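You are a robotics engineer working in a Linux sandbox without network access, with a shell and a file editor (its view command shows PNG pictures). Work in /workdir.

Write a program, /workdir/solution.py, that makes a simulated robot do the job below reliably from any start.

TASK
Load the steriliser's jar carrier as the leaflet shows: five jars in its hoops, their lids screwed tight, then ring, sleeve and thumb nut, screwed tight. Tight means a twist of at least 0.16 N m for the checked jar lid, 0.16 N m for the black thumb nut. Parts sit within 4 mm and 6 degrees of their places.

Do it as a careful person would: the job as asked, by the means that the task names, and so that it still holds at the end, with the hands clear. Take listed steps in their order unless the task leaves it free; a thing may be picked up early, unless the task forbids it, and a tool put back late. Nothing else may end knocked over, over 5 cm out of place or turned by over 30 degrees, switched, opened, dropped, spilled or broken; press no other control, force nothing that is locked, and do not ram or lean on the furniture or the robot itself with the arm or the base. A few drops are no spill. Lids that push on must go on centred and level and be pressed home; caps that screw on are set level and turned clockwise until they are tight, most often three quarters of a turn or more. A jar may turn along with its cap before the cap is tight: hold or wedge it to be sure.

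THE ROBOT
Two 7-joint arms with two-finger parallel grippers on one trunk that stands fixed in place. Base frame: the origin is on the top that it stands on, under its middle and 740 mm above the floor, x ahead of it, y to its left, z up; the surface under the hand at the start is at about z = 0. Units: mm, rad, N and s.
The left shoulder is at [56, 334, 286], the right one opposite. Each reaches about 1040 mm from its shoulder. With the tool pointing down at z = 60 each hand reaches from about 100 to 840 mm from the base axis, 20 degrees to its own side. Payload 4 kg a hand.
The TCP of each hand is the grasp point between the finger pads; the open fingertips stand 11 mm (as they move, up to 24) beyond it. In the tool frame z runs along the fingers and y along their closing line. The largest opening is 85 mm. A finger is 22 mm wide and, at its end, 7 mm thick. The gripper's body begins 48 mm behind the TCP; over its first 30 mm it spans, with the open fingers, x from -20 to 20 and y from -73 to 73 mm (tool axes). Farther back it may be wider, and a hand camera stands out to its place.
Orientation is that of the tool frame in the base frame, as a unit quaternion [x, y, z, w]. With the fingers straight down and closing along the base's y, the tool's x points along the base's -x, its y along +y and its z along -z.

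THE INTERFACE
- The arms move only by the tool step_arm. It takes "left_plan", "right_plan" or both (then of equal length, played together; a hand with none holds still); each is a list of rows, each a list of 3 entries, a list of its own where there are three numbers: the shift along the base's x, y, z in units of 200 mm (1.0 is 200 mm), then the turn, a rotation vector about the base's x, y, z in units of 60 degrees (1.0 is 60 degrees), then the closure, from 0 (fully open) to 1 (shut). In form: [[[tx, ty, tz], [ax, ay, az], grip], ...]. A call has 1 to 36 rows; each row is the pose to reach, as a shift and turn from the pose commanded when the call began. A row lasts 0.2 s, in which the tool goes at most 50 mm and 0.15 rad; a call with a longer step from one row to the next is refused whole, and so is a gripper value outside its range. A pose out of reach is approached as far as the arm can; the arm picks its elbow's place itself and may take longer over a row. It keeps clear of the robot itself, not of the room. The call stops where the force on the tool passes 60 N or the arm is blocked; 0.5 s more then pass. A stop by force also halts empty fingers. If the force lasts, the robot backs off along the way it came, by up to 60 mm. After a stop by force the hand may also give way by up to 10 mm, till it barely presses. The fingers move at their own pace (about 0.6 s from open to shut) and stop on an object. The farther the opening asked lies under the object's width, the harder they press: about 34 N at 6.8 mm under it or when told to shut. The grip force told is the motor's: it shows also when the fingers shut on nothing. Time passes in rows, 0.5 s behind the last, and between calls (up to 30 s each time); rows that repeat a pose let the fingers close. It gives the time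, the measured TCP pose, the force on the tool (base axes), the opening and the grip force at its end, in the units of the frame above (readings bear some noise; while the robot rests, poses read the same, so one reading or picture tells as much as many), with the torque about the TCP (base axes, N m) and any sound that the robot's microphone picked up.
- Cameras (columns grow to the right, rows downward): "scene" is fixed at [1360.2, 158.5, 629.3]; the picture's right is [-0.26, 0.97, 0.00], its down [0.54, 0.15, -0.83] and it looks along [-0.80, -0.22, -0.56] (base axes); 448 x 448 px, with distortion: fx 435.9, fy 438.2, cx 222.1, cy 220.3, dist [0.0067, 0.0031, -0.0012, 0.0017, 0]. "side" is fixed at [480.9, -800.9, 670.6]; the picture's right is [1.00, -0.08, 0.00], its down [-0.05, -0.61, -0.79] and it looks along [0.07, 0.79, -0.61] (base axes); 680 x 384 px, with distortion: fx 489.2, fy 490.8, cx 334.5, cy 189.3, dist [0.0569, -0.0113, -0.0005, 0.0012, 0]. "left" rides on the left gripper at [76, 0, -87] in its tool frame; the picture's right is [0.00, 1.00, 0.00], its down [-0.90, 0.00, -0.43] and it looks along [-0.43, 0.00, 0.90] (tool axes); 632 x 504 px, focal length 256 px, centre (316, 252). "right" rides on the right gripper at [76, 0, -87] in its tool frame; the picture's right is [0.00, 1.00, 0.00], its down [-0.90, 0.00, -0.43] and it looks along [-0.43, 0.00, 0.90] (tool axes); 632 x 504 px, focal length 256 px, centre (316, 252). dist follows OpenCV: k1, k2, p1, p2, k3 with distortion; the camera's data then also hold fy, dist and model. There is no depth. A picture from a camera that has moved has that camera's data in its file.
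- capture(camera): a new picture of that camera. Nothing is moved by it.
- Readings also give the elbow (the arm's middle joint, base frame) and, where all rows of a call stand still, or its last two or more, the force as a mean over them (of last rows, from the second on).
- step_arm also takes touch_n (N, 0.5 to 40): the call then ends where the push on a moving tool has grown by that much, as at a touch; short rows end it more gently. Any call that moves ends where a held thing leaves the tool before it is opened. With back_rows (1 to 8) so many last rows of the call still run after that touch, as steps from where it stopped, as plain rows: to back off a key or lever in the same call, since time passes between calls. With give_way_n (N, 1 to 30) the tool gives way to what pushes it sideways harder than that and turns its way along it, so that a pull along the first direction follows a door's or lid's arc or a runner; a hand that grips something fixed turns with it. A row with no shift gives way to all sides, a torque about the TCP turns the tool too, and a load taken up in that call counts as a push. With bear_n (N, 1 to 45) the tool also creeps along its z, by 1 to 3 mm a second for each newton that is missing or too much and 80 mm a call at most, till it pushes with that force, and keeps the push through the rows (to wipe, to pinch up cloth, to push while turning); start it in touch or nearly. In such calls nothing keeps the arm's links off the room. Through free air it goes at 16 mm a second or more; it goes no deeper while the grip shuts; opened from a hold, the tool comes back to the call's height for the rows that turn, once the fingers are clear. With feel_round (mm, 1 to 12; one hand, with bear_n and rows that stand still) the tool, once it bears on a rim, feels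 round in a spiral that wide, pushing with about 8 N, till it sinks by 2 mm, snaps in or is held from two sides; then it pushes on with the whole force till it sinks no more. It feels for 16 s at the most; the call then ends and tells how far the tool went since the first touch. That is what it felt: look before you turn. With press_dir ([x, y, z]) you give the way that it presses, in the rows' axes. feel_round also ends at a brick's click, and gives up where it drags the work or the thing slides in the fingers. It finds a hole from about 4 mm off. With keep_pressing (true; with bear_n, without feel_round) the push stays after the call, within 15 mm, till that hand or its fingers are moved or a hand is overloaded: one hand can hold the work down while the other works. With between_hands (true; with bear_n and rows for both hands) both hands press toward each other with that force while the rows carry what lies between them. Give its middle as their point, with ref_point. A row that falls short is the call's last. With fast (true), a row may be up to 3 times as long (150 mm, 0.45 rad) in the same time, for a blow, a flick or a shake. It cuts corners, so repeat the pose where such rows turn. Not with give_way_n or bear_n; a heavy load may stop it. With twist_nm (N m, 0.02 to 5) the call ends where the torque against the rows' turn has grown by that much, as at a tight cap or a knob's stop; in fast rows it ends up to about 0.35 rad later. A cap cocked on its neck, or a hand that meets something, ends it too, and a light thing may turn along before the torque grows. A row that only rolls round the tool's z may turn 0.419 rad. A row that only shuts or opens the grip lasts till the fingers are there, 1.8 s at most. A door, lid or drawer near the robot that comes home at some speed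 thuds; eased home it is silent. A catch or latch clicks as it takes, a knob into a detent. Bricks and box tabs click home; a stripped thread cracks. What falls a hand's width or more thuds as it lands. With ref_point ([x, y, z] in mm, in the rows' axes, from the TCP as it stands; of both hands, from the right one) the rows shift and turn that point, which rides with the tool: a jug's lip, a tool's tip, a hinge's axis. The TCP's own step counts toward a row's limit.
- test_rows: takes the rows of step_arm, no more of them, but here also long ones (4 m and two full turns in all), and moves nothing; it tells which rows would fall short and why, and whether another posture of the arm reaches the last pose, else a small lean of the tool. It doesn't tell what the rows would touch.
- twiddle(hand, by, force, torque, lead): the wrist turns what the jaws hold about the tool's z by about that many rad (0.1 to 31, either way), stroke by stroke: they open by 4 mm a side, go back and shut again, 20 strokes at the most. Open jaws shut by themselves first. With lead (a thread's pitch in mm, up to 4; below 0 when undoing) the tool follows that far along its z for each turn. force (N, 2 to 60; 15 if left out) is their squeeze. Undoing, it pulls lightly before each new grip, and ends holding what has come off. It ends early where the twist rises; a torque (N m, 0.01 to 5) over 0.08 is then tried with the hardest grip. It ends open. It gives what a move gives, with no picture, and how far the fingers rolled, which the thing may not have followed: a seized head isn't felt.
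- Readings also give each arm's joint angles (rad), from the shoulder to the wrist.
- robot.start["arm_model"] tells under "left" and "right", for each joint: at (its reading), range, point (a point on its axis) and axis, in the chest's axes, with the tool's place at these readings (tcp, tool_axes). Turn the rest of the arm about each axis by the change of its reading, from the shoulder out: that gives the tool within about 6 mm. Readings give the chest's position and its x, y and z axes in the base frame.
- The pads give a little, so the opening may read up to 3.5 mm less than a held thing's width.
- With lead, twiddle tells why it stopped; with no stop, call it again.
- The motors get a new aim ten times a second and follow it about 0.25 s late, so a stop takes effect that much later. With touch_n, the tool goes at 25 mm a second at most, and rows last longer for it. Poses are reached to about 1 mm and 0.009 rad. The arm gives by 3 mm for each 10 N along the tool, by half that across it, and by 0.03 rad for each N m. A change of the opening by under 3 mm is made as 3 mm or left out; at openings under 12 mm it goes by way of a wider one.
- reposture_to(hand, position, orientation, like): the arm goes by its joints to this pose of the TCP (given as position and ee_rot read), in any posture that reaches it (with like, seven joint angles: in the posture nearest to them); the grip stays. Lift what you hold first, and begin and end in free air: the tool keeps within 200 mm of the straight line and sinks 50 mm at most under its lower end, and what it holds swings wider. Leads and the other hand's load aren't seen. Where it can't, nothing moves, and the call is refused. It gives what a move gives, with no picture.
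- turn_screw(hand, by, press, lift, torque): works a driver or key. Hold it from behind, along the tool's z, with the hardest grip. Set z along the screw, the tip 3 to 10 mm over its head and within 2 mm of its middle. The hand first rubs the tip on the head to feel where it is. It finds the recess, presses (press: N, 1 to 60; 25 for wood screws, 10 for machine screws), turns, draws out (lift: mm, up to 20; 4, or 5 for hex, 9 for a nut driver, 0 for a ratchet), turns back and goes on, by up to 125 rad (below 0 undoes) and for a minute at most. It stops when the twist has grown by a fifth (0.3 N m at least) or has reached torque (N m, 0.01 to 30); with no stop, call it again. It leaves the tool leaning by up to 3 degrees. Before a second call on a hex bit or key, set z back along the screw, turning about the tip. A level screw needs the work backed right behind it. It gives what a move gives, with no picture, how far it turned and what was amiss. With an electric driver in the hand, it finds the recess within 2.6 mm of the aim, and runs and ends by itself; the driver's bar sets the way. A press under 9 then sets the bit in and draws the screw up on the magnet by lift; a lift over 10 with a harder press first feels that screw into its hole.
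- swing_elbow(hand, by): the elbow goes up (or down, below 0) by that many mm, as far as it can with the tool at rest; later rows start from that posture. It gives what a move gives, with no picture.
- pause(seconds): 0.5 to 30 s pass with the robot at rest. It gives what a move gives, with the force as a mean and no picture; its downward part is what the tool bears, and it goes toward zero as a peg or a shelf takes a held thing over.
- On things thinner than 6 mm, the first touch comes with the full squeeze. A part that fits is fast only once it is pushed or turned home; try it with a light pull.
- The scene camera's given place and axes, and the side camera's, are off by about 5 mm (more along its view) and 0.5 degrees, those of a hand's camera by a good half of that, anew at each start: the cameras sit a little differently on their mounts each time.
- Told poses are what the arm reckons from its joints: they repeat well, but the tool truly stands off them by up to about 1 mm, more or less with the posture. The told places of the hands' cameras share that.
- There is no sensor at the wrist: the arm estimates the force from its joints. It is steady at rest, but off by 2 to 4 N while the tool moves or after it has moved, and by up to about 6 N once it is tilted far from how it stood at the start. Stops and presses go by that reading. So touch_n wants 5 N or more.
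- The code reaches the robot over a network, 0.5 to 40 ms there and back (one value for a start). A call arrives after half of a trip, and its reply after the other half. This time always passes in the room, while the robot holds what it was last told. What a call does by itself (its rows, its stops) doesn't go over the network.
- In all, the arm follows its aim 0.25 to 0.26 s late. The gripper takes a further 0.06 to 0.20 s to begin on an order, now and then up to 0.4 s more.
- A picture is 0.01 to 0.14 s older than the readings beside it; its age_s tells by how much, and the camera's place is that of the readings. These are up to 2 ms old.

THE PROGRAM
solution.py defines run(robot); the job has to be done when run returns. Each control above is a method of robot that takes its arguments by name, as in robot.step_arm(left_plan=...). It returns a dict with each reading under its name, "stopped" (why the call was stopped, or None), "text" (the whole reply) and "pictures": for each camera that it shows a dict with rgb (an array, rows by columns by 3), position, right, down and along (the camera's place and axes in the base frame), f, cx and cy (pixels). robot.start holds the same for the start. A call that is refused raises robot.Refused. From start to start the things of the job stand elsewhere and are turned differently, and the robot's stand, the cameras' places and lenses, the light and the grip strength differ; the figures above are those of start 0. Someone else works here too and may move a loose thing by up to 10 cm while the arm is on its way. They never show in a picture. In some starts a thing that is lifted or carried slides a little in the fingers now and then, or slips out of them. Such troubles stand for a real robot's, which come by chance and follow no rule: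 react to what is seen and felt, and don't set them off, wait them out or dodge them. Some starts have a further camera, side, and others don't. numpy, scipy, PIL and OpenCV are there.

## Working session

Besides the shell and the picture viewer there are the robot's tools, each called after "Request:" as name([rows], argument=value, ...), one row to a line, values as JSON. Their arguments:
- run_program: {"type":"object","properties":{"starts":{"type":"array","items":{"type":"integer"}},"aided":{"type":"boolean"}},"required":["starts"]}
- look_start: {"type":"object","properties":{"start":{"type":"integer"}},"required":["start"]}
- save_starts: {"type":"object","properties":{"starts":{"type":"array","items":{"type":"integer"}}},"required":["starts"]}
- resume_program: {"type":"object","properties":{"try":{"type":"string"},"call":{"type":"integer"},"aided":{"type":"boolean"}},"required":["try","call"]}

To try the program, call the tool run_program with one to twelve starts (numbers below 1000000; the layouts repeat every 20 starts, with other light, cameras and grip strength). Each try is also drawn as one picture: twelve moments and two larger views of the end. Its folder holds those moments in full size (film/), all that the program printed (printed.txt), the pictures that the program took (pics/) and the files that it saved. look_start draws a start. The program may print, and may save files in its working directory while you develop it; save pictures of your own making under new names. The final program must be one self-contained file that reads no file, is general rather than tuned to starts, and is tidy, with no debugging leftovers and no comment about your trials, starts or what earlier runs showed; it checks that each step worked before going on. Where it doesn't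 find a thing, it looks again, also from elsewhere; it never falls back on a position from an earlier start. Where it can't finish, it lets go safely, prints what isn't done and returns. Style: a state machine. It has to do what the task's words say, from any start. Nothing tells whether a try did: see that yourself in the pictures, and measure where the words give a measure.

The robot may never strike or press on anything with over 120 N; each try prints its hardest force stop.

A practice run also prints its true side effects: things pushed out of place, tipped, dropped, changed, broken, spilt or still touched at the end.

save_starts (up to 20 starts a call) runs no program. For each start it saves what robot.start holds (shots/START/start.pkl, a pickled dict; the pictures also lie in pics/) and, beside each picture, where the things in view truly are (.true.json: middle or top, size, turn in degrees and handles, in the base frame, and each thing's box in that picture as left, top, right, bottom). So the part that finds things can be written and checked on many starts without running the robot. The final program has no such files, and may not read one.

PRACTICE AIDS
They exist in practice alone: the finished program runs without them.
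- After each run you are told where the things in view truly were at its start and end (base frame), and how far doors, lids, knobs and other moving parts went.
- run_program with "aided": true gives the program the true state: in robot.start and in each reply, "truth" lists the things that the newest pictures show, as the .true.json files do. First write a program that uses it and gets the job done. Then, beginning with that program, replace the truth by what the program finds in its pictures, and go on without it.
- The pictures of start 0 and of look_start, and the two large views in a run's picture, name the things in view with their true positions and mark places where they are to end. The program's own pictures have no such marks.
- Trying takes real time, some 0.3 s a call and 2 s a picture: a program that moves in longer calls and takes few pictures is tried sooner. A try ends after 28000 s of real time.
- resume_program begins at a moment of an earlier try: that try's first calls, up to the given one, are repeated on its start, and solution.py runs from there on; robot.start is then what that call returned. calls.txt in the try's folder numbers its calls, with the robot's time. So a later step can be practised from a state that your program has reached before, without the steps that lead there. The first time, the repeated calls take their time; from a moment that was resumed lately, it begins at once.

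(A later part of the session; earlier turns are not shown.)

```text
    11 dev/e3.py
    24 dev/k0.py
     4 dev/lib.py
    19 dev/log.py
     7 dev/m1.py
    15 dev/mont.py
     7 dev/off.py
    17 dev/p1.py
    17 dev/p2.py
     8 dev/t1.py
     9 dev/truth.py
    30 dev/x10.py
    21 dev/x11.py
    11 dev/x12.py
    44 dev/x13.py
    52 dev/x2.py
    30 dev/x3.py
    42 dev/x4.py
    15 dev/x5.py
    16 dev/x6.py
    42 dev/x7.py
    38 dev/x8.py
    41 dev/x9.py
    44 dev/xa.py
    32 dev/xlib.py
  1961 total
import math

import cv2
import numpy as np
from scipy import ndimage, sparse
from scipy.optimize import least_squares
from scipy.sparse.csgraph import dijkstra
from scipy.spatial.transform import Rotation

# ---------------------------------------------------------------- geometry

UP = np.array([0.0, 0.0, 1.0])
FINGERS_DOWN = np.diag([-1.0, 1.0, -1.0])
LENS = np.array([76.0, 0.0, -87.0])
LENS_AXES = np.array([[0, -0.9022, -0.4313], [1, 0, 0], [0, -0.4313, 0.9022]])


def vec(*values):
    return np.array(values, float)


def unit(v):
    return np.asarray(v, float) / max(np.linalg.norm(v), 1e-12)


def norm(v):
    return float(np.linalg.norm(v))


def rot(rotvec):
    return Rotation.from_rotvec(rotvec).as_matrix()


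def rotvec(matrix):
    return Rotation.from_matrix(matrix).as_rotvec()


def heading(angle):
    return vec(math.cos(angle), math.sin(angle), 0)


def bearing(v):
    return math.atan2(v[1], v[0])


def wrap(angle):
    return (angle + np.pi) % (2 * np.pi) - np.pi


def at_height(p, z):
    return vec(p[0], p[1], z)


def gap(a, b):
    """Distance between two places as seen from above."""
    return math.hypot(a[0] - b[0], a[1] - b[1])


def angle_between(a, b):
    return math.acos(float(np.clip(unit(a) @ unit(b), -1, 1)))


def swing(a, b):
    """The smallest rotation that takes direction a to direction b."""
    axis = np.cross(a, b)
    if norm(axis) < 1e-9:
        return np.eye(3) if np.dot(a, b) > 0 else rot(np.pi * across(a)[0])
    return rot(unit(axis) * angle_between(a, b))


def across(axis):
    """Two unit vectors at right angles to an axis and to each other."""
    u = unit(np.cross(axis, UP if abs(unit(axis)[2]) < 0.9 else vec(0, -1, 0)))
    return u, np.cross(unit(axis), u)


def tool(yaw, pitch=0.0):
    """Fingers down with the camera looking along yaw; pitch lifts the fingertips that way."""
    return rot(yaw * UP) @ rot(vec(0, -pitch, 0)) @ FINGERS_DOWN


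def skew(v):
    return np.array([[0, -v[2], v[1]], [v[2], 0, -v[0]], [-v[1], v[0], 0]], float)


class Chain:
    """Kinematics of one seven-joint arm, for many postures at once."""

    def __init__(self, model, chest):
        self.low, self.high = np.array(model["range"]).T
        self.axes = np.array([unit(a) for a in model["axis"]])
        self.points = np.array(model["point"]) + chest
        self.tcp = np.array(model["tcp"]) + chest
        self.frame = Rotation.from_matrix(np.array(model["tool_axes"]).T).as_matrix()
        p, R, points, axes = self.forward(-np.array(model["at"]))
        self.tcp, self.frame, self.points, self.axes = p[0], R[0], points[0], axes[0]
        self.shoulder = at_height(self.points[0], self.points[1][2])
        self.upper, self.fore = np.diff(self.points[[1, 3, 5], 2])
        self.hand = self.tcp[2] - self.points[5][2]
        self.signs = np.sign(self.axes.sum(1))

    def forward(self, q):
        """Tool place and axes, and a point and direction on each joint's axis."""
        q = np.atleast_2d(q)
        R, t = np.tile(np.eye(3), (len(q), 1, 1)), np.zeros((len(q), 3))
        points, axes = np.empty((len(q), 7, 3)), np.empty((len(q), 7, 3))
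        sin, cos = np.sin(q)[:, :, None, None], np.cos(q)[:, :, None, None]
        for i in range(7):
            points[:, i], axes[:, i] = R @ self.points[i] + t, R @ self.axes[i]
            K = skew(self.axes[i])
            R = R @ (np.eye(3) + sin[:, i] * K + (1 - cos[:, i]) * (K @ K))
            t = points[:, i] - R @ self.points[i]
        return R @ self.tcp + t, R @ self.frame, points, axes

    def refine(self, q, p, R, rounds=8):
        """The postures nearest to q that reach the pose, and which of them truly do."""
        q = np.atleast_2d(q).copy()
        for i in range(rounds + 1):
            tcp, frame, points, axes = self.forward(q)
            turn = Rotation.from_matrix(R @ frame.transpose(0, 2, 1)).as_rotvec()
            miss = np.hstack([(p - tcp) / 300, turn])
            good = np.abs(miss).max(1) < 2e-4
            if good.all() or i == rounds:
                break
            J = np.concatenate([np.cross(axes, tcp[:, None] - points) / 300, axes], axis=2)
            step = (J @ np.linalg.solve(J.transpose(0, 2, 1) @ J + 1e-5 * np.eye(6), miss[..., None]))[..., 0]
            q += step * np.minimum(1, 0.5 / np.maximum(np.abs(step).max(1, keepdims=True), 1e-9))
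        return q, good

    def slack(self, q):
        """How far the nearest joint is from its end."""
        return np.minimum(q - self.low, self.high - q).min(-1)

    def postures(self, p, R, swivels=np.radians(np.arange(-90, 91, 15))):
        """Postures that reach the pose, with the elbow swung to several places."""
        reach = p - self.hand * R[:, 2] - self.shoulder
        d = norm(reach)
        if not 235 < d < self.upper + self.fore - 4:
            return np.empty((0, 7))
        line = reach / d
        high = unit(UP - line[2] * line)
        along = (d * d + self.upper ** 2 - self.fore ** 2) / (2 * d)
        out = math.sqrt(self.upper ** 2 - along ** 2)
        upper = (along * line + out * (np.cos(swivels)[:, None] * high
                                       + np.sin(swivels)[:, None] * np.cross(line, high))) / self.upper
        fore = (reach - self.upper * upper) / self.fore
        hinge = np.cross(upper, fore)
        hinge /= np.linalg.norm(hinge, axis=1, keepdims=True)
        first = euler_zyz(np.stack([np.cross(hinge, upper), hinge, upper], axis=2))
        last = euler_zyz(np.stack([np.cross(hinge, fore), hinge, fore], axis=1) @ R @ self.frame.T)
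        bend = np.arccos(np.clip((upper * fore).sum(1), -1, 1))
        q = np.column_stack([first, bend, last])
        leaning_back = q * vec(1, -1, 1, 1, 1, 1, 1) + vec(np.pi, 0, np.pi, 0, 0, 0, 0)
        q = np.where((np.abs(q[:, 2]) > 2.4)[:, None], leaning_back, q)
        q, good = self.refine(wrap(q * self.signs), p, R)
        return q[good & (self.slack(q) > 0.04)]


def euler_zyz(R):
    return np.column_stack([np.arctan2(R[:, 1, 2], R[:, 0, 2]), np.arccos(np.clip(R[:, 2, 2], -1, 1)),
                            np.arctan2(R[:, 2, 1], -R[:, 2, 0])])


# ---------------------------------------------------------------- the things and the room they take

SIZES = {"jar": (27.0, 66.0), "lid": (26.0, 10.5), "ring": (74.0, 22.0), "sleeve": (10.0, 40.0), "nut": (16.0, 17.0)}
COUNTS = {"jar": 5, "lid": 5, "ring": 1, "sleeve": 1, "nut": 1}
HUB_RADIUS, RING_THICKNESS = 11.0, 3.0
BOARD_TOP, BOARD_HALF = 12.0, vec(345, 170)
PLATE_TOP, PLATE_RADIUS = 20.4, 103.0
HOOP_TOP, HOOP_CIRCLE = 48.0, 66.0
POST_TOP, POST_RADIUS = 171.0, 4.0
LEAFLET_SIZE = vec(420, 193, 265)
FIFTH = 2 * np.pi / 5


class Trouble(Exception):
    """A step did not work out."""


class Thing:
    """A round part: its middle, its axis (foot to top) and its turn about the vertical."""

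    def __init__(self, kind, centre, axis=UP, spin=0.0):
        self.kind, self.centre, self.axis, self.spin = kind, np.array(centre, float), unit(axis), spin
        self.radius, self.height = SIZES[kind]
        self.fitted = False

    def __repr__(self):
        return "%s at (%.1f, %.1f, %.1f), tilted %.0f deg" % (self.kind, *self.centre, math.degrees(self.tilt))

    @property
    def tilt(self):
        return angle_between(self.axis, UP)

    @property
    def look(self):
        return "lying " + self.kind if self.tilt > 1.1 and self.kind in ("jar", "sleeve") else self.kind

    @property
    def top(self):
        return self.centre + self.axis * self.height / 2

    @property
    def foot(self):
        return self.centre - self.axis * self.height / 2

    @property
    def grip_width(self):
        return 2 * (HUB_RADIUS if self.kind == "ring" else self.radius)

    def moved(self, R, shift):
        spin = bearing(R @ swing(UP, self.axis) @ heading(self.spin))
        return Thing(self.kind, R @ self.centre + shift, R @ self.axis, spin)

    def adopt(self, other):
        self.centre, self.axis, self.spin = other.centre, other.axis, other.spin

    def cylinders(self):
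        if self.kind != "ring":
            return [(self.centre, self.axis, self.radius, self.height / 2)]
        return [(self.centre, self.axis, HUB_RADIUS, self.height / 2),
                (self.foot + self.axis * RING_THICKNESS / 2, self.axis, self.radius, RING_THICKNESS / 2)]

    def shell(self):
        """Points on the outside, for clearance checks."""
        rims = [circle(c + a * h * end, a, r, 12 if r < 40 else 30)
                for c, a, r, h in self.cylinders() for end in ((-1, 0, 1) if h > 10 else (-1, 1))]
        return np.vstack(rims + [self.foot[None]])


def circle(centre, axis, radius, count):
    u, v = across(axis)
    t = np.arange(count)[:, None] * 2 * np.pi / count
    return centre + radius * (np.cos(t) * u + np.sin(t) * v)


class Flat:
    """The place and turn of something that stands level: carrier, board or leaflet."""

    def __init__(self, x, y, yaw):
        self.centre, self.yaw = vec(x, y, 0), float(yaw)

    def __repr__(self):
        return "(%.1f, %.1f), turned %.1f deg" % (*self.centre[:2], math.degrees(self.yaw))

    def to_base(self, local):
        return np.asarray(local) @ rot(self.yaw * UP).T + self.centre

    def to_local(self, points):
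        return (np.asarray(points) - self.centre) @ rot(self.yaw * UP)


def box_distance(local, half):
    d = np.abs(local) - half
    return np.linalg.norm(np.maximum(d, 0), axis=-1) + np.minimum(d.max(-1), 0)


class World:
    """What is known of the table."""

    def __init__(self):
        self.things = []
        self.carrier = self.board = self.leaflet = None
        self.pegs = []

    def of(self, kind, fitted=None):
        return [t for t in self.things if t.kind == kind and fitted in (None, t.fitted)]

    def hoop(self, index):
        return self.carrier.centre + HOOP_CIRCLE * heading(self.carrier.yaw + index * FIFTH)

    def within_board(self, p):
        """How far a place lies inside the board's edge; below zero outside."""
        return -float(box_distance(self.board.to_local(p)[:2], BOARD_HALF))

    def floor(self, p):
        return BOARD_TOP if self.within_board(p) > 0 else 0.0

    def distance(self, points, skip=()):
        """Distance of points from the nearest thing; skip may name things, "floor" and "carrier"."""
        shapes = [(vec(-90, 0, 330), unit(vec(-0.3, 0, 1)), 75, 400), (vec(0, 0, 45), UP, 75, 45)]
        shapes += [c for t in self.things if t not in skip for c in t.cylinders()]
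        shapes += [(at_height(peg, 19), UP, 5, 7) for peg in self.pegs]
        if self.carrier is not None and "carrier" not in skip:
            shapes += [(at_height(self.carrier.centre, HOOP_TOP / 2), UP, PLATE_RADIUS, HOOP_TOP / 2),
                       (at_height(self.carrier.centre, POST_TOP / 2), UP, POST_RADIUS, POST_TOP / 2)]
        centres, axes, radii, halves = (np.array(column) for column in zip(*shapes))
        flat = points.reshape(-1, 3)
        along = flat @ axes.T - (centres * axes).sum(1)
        square = (flat ** 2).sum(1)[:, None] - 2 * flat @ centres.T + (centres ** 2).sum(1)
        side, end = np.sqrt(np.maximum(square - along ** 2, 0)) - radii, np.abs(along) - halves
        d = np.where((side > 0) & (end > 0), np.sqrt(side ** 2 + end ** 2), np.maximum(side, end)).min(1)
        if "floor" not in skip:
            d = np.minimum(d, flat[:, 2])
            if self.board is not None:
                d = np.minimum(d, box_distance(self.board.to_local(flat), vec(*BOARD_HALF, BOARD_TOP)))
        return np.minimum(d, self.leaflet_distance(flat)).reshape(points.shape[:-1])

    def relief(self, places, reach, skip=()):
        """Height of the highest thing within reach of each place."""
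        places = np.pad(places[..., :2], [(0, 0)] * (places.ndim - 1) + [(0, 1)])
        discs = [(vec(60, 330, 0), 65, 400), (vec(60, -330, 0), 65, 400), (vec(0, 0, 0), 90, 400),
                 (self.carrier.centre, PLATE_RADIUS, HOOP_TOP), (self.carrier.centre, POST_RADIUS, POST_TOP)]
        discs += [(peg, 5, 26) for peg in self.pegs]
        for centre, axis, radius, half in [c for t in self.things if t not in skip for c in t.cylinders()]:
            lean = math.hypot(*axis[:2])
            discs.append((centre, math.hypot(radius, half * lean), centre[2] + half * abs(axis[2]) + radius * lean))
        height = np.where(box_distance(self.board.to_local(places)[..., :2], BOARD_HALF) < reach, BOARD_TOP, 0.0)
        for centre, radius, top in discs:
            near = np.linalg.norm(places[..., :2] - centre[:2], axis=-1) < radius + reach
            height = np.where(near, np.maximum(height, top), height)
        near = box_distance(self.leaflet.to_local(places)[..., :2], LEAFLET_SIZE[:2] / 2) < reach + 25
        return np.where(near, LEAFLET_SIZE[2], height)

    def low_way(self, start, goal, reach, skip, cell=10.0):
        """A way, as seen from above, that keeps over low ground and over the board."""
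        low = np.minimum(start, goal)[:2] - 260
        count = ((np.maximum(start, goal)[:2] + 260 - low) / cell).astype(int)
        places = low + cell * np.stack(np.indices(count), axis=-1)
        inside = -box_distance(self.board.to_local(np.pad(places, ((0, 0), (0, 0), (0, 1))))[..., :2], BOARD_HALF)
        toll = 1 + np.clip(1 - inside / 50, 0, 3) + np.maximum(self.relief(places, reach + 7, skip) - 14, 0) / 6
        index = np.arange(toll.size).reshape(toll.shape)[2:-2, 2:-2].ravel()
        hops = [(0, 1), (1, 0), (1, 1), (1, -1), (1, 2), (1, -2), (2, 1), (2, -1)]
        ends = np.concatenate([index + i * count[1] + j for i, j in hops])
        lengths = np.repeat([math.hypot(*hop) for hop in hops], len(index))
        index = np.tile(index, len(hops))
        graph = sparse.csr_matrix((lengths * (toll.flat[index] + toll.flat[ends]), (index, ends)), (toll.size,) * 2)
        first, last = (np.ravel_multi_index(np.round((p[:2] - low) / cell).astype(int), count) for p in (start, goal))
        before = dijkstra(graph, False, first, return_predecessors=True)[1]
        nodes = [last]
        while nodes[-1] != first:
            nodes.append(before[nodes[-1]])
        way = np.vstack([start[:2], places.reshape(-1, 2)[nodes[-2:0:-1]], goal[:2]])
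< truncated lines 387-414 >
... 12), (12, 10), (0, 25), (13, 24), (0, 38), (14, 38))]
    outer = np.linspace(vec(y + 24, tip - 54), vec(62 - 7 * shut ** 2, -88 + 23 * shut), 4)
    inner = np.linspace(vec(y + 8, tip - 48), vec(13, -82), 4)
    half += [(x, a, b, 10) for x in (-8, 8) for a, b in np.vstack([outer, inner])]
    half += [(0, 10, -66, 18), (0, 28, -82, 20), (-42, 4, -92, 15), (-42, 4, -110, 15), (58, 24, -153, 25)]
    half += [(27 * math.cos(a), 27 * math.sin(a), -108, 13) for a in np.radians([22, 67, 112, 157])]
    middle = [(82, 0, -99, 20), (52, 0, -114, 11), (58, 0, -153, 25)]
    middle += [(0, 0, z, 41) for z in (-135, -170, -205, -240, -275)]
    return np.vstack([half, np.array(half) * vec(1, -1, 1, 1), middle])


def link_spheres(points):
    """Centres and radii of spheres that cover the links, from the foot to the wrist."""
    shoulder, elbow, wrist = points[:, 1], points[:, 3], points[:, 5]
    foot = points[:, 0] * vec(1, 1, 0)
    centres = [foot + UP * z for z in (25, 70, 115, 160, 205)] + [shoulder]
    centres += [shoulder + (elbow - shoulder) * k / 7 for k in range(1, 8)]
    centres += [elbow + (wrist - elbow) * k / 6 for k in range(1, 7)]
    radii = vec(58, 58, 56, 56, 62, 80, 70, 60, 54, 54, 58, 66, 76, 64, 54, 48, 48, 52, 60)
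    return np.stack(centres, axis=1), radii


def between(start, end, count):
    """Evenly spaced poses after start, up to end."""
    turn = rotvec(end[1] @ start[1].T)
    return [(start[0] + (end[0] - start[0]) * k / count, rot(turn * k / count) @ start[1])
            for k in range(1, count + 1)]


def steps_between(start, end, shift, turn):
    return int(max(norm(end[0] - start[0]) / shift, norm(rotvec(end[1] @ start[1].T)) / turn)) + 1


class Rig:
    """The robot with its newest reading."""

    def __init__(self, robot, world):
        self.robot, self.world, self.reading = robot, world, robot.start
        self.hands = [Hand(self, "left"), Hand(self, "right")]

    def call(self, name, **arguments):
        try:
            reply = getattr(self.robot, name)(**arguments)
        except self.robot.Refused as refusal:
            raise Trouble("%s was refused: %s" % (name, refusal))
        self.reading = {**self.reading, **reply}
        return reply


class Hand:
    """One arm: where it can go without touching anything, and moving it there."""

    def __init__(self, rig, side):
        self.rig, self.world, self.side = rig, rig.world, side
        self.chain = Chain(rig.reading["arm_model"][side], np.array(rig.reading["chest position"]))
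        self.aim, self.asked = self.pose, self.opening
        self.load = self.held = None
        self.random = np.random.default_rng(0)

    def read(self, name):
        return np.array(self.rig.reading["%s_%s" % (self.side, name)], float)

    @property
    def pose(self):
        return self.read("position"), Rotation.from_quat(self.read("ee_rot")).as_matrix()

    @property
    def joints(self):
        return self.read("joint angles")

    @property
    def opening(self):
        return float(self.read("gripper_width"))

    @property
    def other(self):
        return next(hand for hand in self.rig.hands if hand is not self)

    def spheres(self, q, opening=None):
        p, R, points, _ = self.chain.forward(q)
        hand = hand_spheres(self.opening if opening is None else opening)
        links, radii = link_spheres(points)
        return p[:, None] + hand[:, :3] @ R.transpose(0, 2, 1), hand[:, 3], links, radii

    def hand_room(self, pose, opening, skip=()):
        hand = hand_spheres(opening)
        return float((self.world.distance(pose[0] + hand[:, :3] @ pose[1].T, skip) - hand[:, 3]).min())

    def link_room(self, q, other=True):
        """Room between the arm's links and the things, and between the arm and the robot itself."""
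        hand, hand_radii, links, radii = self.spheres(q)
        room = (self.world.distance(links[:, 6:]) - radii[6:]).min(1)
        big = hand_radii >= 15
        moving, moving_radii = np.hstack([links[:, 6:], hand[:, big]]), np.r_[radii[6:], hand_radii[big]]
        own = np.linalg.norm(moving[:, 11:, None] - links[:, None, :8], axis=-1) - moving_radii[11:, None] - radii[:8]
        theirs, their_radii, their_links, their_link_radii = self.other.spheres(self.other.joints)
        fixed = np.vstack([their_links[0], theirs[0, big]]) if other else their_links[0, :6]
        fixed_radii = np.r_[their_link_radii, their_radii[big]][:len(fixed)]
        apart = np.linalg.norm(moving[:, :, None] - fixed, axis=-1) - moving_radii[:, None] - fixed_radii
        return np.minimum(room, np.minimum(own.min((1, 2)) + 10, apart.min((1, 2)) - (25 if other else -10)))

    def travel_room(self, q):
        """Room of the whole arm with its load."""
        p, R, _, _ = self.chain.forward(q)
        hand = hand_spheres(self.opening)
        if self.load is not None:
            hand = np.vstack([hand, np.pad(self.held.shell(), ((0, 0), (0, 1)))])
        points = p[:, None] + hand[:, :3] @ R.transpose(0, 2, 1)
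        room = (self.world.distance(points, [self.load]) - hand[:, 3]).min(1)
        return np.minimum(room, self.link_room(q))

    def follow(self, q, poses, other=False):
        """Of postures at the first pose, those that get along straight lines through the others."""
        start = q = q[self.link_room(q, other) > 6] if len(q) else q
        slack = self.chain.slack(q)
        for a, b in zip(poses, poses[1:]):
            for p, R in between(a, b, steps_between(a, b, 60, 0.5)):
                if not len(q):
                    break
                q, good = self.chain.refine(q, p, R)
                good &= (self.chain.slack(q) > 0.1) & (q[:, 3] > 0.3) & (self.link_room(q, other) > 6)
                start, q, slack = start[good], q[good], np.minimum(slack, self.chain.slack(q))[good]
        return start, slack

    def posture_for(self, poses, origin=None):
        """The best posture from which to go through these poses, and its cost; None where there is none."""
        q, slack = self.follow(self.chain.postures(*poses[0]), poses)
        if not len(q):
            return None, math.inf
        origin = self.joints if origin is None else origin
        change = np.abs(q - origin)
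        cost = (change.max(1) + 0.15 * change.sum(1) + 0.8 * np.abs(q[:, 2]) + 6 * np.maximum(0.3 - slack, 0)
                + 3 * np.maximum(0.7 - q[:, 3], 0) + np.maximum(50 - self.link_room(q, False), 0) / 25)
        return q[cost.argmin()], float(cost.min())

    def trace(self, poses, **stops):
        """Passes through poses, one in each row; tells whether a stop that was asked for ended that."""
        grip = float(np.clip(1 - self.asked / FULL_OPENING, 0, 1))
        for first in range(0, len(poses), 36):
            part, (p, R) = poses[first:first + 36], self.aim
            rows = [[((q - p) / 200).tolist(), (rotvec(S @ R.T) / (np.pi / 3)).tolist(), grip] for q, S in part]
            stopped = self.rig.call("step_arm", **{self.side + "_plan": rows}, **stops)["stopped"]
            missed = norm(self.pose[0] - part[-1][0]) > 3 or norm(rotvec(self.pose[1] @ part[-1][1].T)) > 0.04
            self.aim = self.pose if stopped or "bear_n" in stops or (missed and not stops) else part[-1]
            if not stops and (stopped or missed):
                raise Trouble("the %s hand did not get where it was sent (%s)" % (self.side, stopped))
            if stopped:
                return True
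        return False

    def line(self, p=None, R=None, opening=None, pace=45.0, turn=0.14, dwell=0, **stops):
        goal = (self.aim[0] if p is None else np.array(p, float), self.aim[1] if R is None else R)
        self.asked = self.asked if opening is None else float(np.clip(opening, 0, FULL_OPENING))
        return self.trace(between(self.aim, goal, steps_between(self.aim, goal, pace, turn)) + [goal] * dwell, **stops)

    def set_opening(self, opening):
        self.line(opening=opening, dwell=1)

    def trim(self, p, R, within=0.35):
        """Repeats small moves until the measured pose is the wanted one."""
        self.line(p, R)
        for _ in range(4):
            at, axes = self.pose
            if gap(at, p) < within and norm(rotvec(R @ axes.T)) < 0.008:
                break
            self.line(self.aim[0] + 0.8 * (p - at), rot(0.8 * rotvec(R @ axes.T)) @ self.aim[1])
        self.aim = (np.array(p, float), R)

    def free_between(self, a, b, room):
        """Whether the way keeps the wanted room, or near its two ends at least the room that there is."""
        count = int(np.abs(b - a).max() / 0.12 + np.abs(b - a)[:4].max() / 0.03) + 2
        q = np.linspace(a, b, count)
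        moved = np.linalg.norm(self.chain.forward(q)[0][:, None] - room[0], axis=-1)
        needed = np.minimum(room[2], (room[1] + 0.15 * moved).min(1))
        return all((self.travel_room(q[i::4]) >= needed[i::4]).all() for i in range(min(4, count)))

    def raised(self, q, lift):
        """A posture like q with the hand higher, or as much of that as the arm allows."""
        p, R, _, _ = self.chain.forward(q)
        up, good = self.chain.refine(q, p[0] + UP * lift, R[0], 14)
        if good[0] and self.chain.slack(up)[0] > 0.08 and up[0, 3] > 0.25:
            return up[0]
        return q - vec(0, np.sign(q[1]) * lift / max(gap(p[0], self.chain.shoulder), 300), 0, 0, 0, 0, 0)

    def route(self, goal, margin):
        """Postures to pass on a free way to the goal posture."""
        start = self.joints
        ends = np.array([start, goal])
        room = (self.chain.forward(ends)[0], self.travel_room(ends) - 1, margin)
        if room[1][1] < 0:
            return None

        def shortened(way):
            if not all(self.free_between(a, b, room) for a, b in zip(way, way[1:]) if a is not b):
                return None
            kept = [way[0]]
            for here, after in zip(way[1:], way[2:]):
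                if not self.free_between(kept[-1], after, room):
                    kept.append(here)
            return kept[1:] + [goal]

        if self.free_between(start, goal, room):
            return [goal]
        heights = room[0][:, 2]
        for level in sorted(set(heights.max() + vec(0, 45, 100)) | {240, 300, 370, 440}):
            tops = [self.raised(q, level - z) if level > z + 10 else q for q, z in zip((start, goal), heights)]
            way = shortened([start, *tops, goal])
            if way:
                return way
        for _ in range(80):
            tops = [self.raised(q, self.random.uniform(20, 300)) for q in (start, goal)]
            middle = (tops[0] + tops[1]) / 2 + self.random.normal(size=7) * vec(0.4, 0.3, 0.4, 0.3, 0.3, 0.3, 0.6)
            if self.chain.slack(middle) > 0.1 and middle[3] > 0.3 and self.travel_room(middle)[0] > margin:
                way = shortened([start, tops[0], middle, tops[1], goal])
                if way:
                    return way
        return None

    def travel(self, goal):
        """Goes to a posture through free air, in pieces short enough to be followed as planned."""
        way = self.route(goal, 25) or self.route(goal, 14) or self.route(goal, 6)
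        if way is None:
            raise Trouble("the %s arm has no free way" % self.side)
        for q in way:
            start = self.joints
            if np.abs(q - start).max() < 0.01:
                continue
            for piece in np.linspace(start, q, self.pieces(start, q) + 1)[1:]:
                p, R, _, _ = self.chain.forward(piece)
                stopped = self.rig.call("reposture_to", hand=self.side, position=p[0].tolist(), like=piece.tolist(),
                                        orientation=Rotation.from_matrix(R[0]).as_quat().tolist())["stopped"]
                self.aim = (p[0], R[0])
                if stopped or norm(self.pose[0] - p[0]) > 4:
                    self.aim = self.pose
                    raise Trouble("the %s arm was held up on its way (%s)" % (self.side, stopped))

    def pieces(self, a, b):
        for count in range(1, 6):
            path = self.chain.forward(np.linspace(a, b, 8 * count + 1))[0]
            parts = [path[8 * i:8 * i + 9] for i in range(count)]
            if all(np.linalg.norm(part - np.linspace(part[0], part[-1], 9), axis=1).max() < 130
                   and part[:, 2].min() > min(part[0, 2], part[-1, 2]) - 30 for part in parts):
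                return count
        return 6

    def go(self, poses):
        """Goes to the first of these poses in a posture from which the others can be reached."""
        q, _ = self.posture_for(poses)
        if q is None:
            raise Trouble("the %s hand cannot reach there" % self.side)
        self.travel(q)

    def low_paths(self, start, goal, held, load):
        """Poses that carry a thing just above what lies between, turning it one way round and then the other."""
        shell = held.shell()
        middles = [p + R @ held.centre for p, R in (start, goal)]
        reach = max(np.linalg.norm((shell - held.centre) @ R[:2].T, axis=1).max() for _, R in (start, goal))
        reach = max(reach, held.grip_width / 2 + 14) + 6
        way = self.world.low_way(*middles, reach, [load])
        along = np.r_[0, np.linalg.norm(np.diff(way, axis=0), axis=1).cumsum()]
        lean = swing(start[1] @ held.axis, goal[1] @ held.axis)
        twist = float(rotvec(goal[1] @ (lean @ start[1]).T) @ (goal[1] @ held.axis))
        for spin in (twist, twist - math.copysign(2 * np.pi, twist)):
            count = int(max(along[-1] / 12, (abs(spin) + norm(rotvec(lean))) / 0.05)) + 2
            share = np.linspace(0, 1, count)
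            turns = [rot(rotvec(lean) * k) @ rot(start[1] @ held.axis * spin * k) @ start[1]
                     for k in np.clip(share * 1.15, 0, 1)]
            places = np.column_stack([np.interp(share * along[-1], along, w) for w in (*way.T, 0 * along)])
            ground = self.world.relief(places, reach, [load])
            places -= [R @ held.centre for R in turns]
            places[:, 2] = ground + 7 - [(shell @ R[2]).min() for R in turns]
            for i, R in enumerate(turns):
                while self.hand_room((places[i], R), held.grip_width, [load]) < 4:
                    places[i, 2] += 8
            apart = np.abs(share[:, None] - share) * max(along[-1], 40)
            places[:, 2] = (places[:, 2] - 2 * np.maximum(apart - 10, 0)).max(1)
            yield thinned([start, *zip(places, turns), goal])


def thinned(poses, shift=28.0, turn=0.14):
    """Evenly paced poses along the same path, which start and end slowly."""
    dense = [p for a, b in zip(poses, poses[1:]) for p in between(a, b, steps_between(a, b, shift / 7, turn / 7))]
    kept = [poses[0]]
    for i, (pose, after) in enumerate(zip(dense, dense[1:])):
        ease = min(1, 0.35 + min(i, len(dense) - i) / 20)
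        if steps_between(kept[-1], after, shift * ease, turn) > 1:
            kept.append(pose)
    return kept[1:] + [poses[-1]]
```

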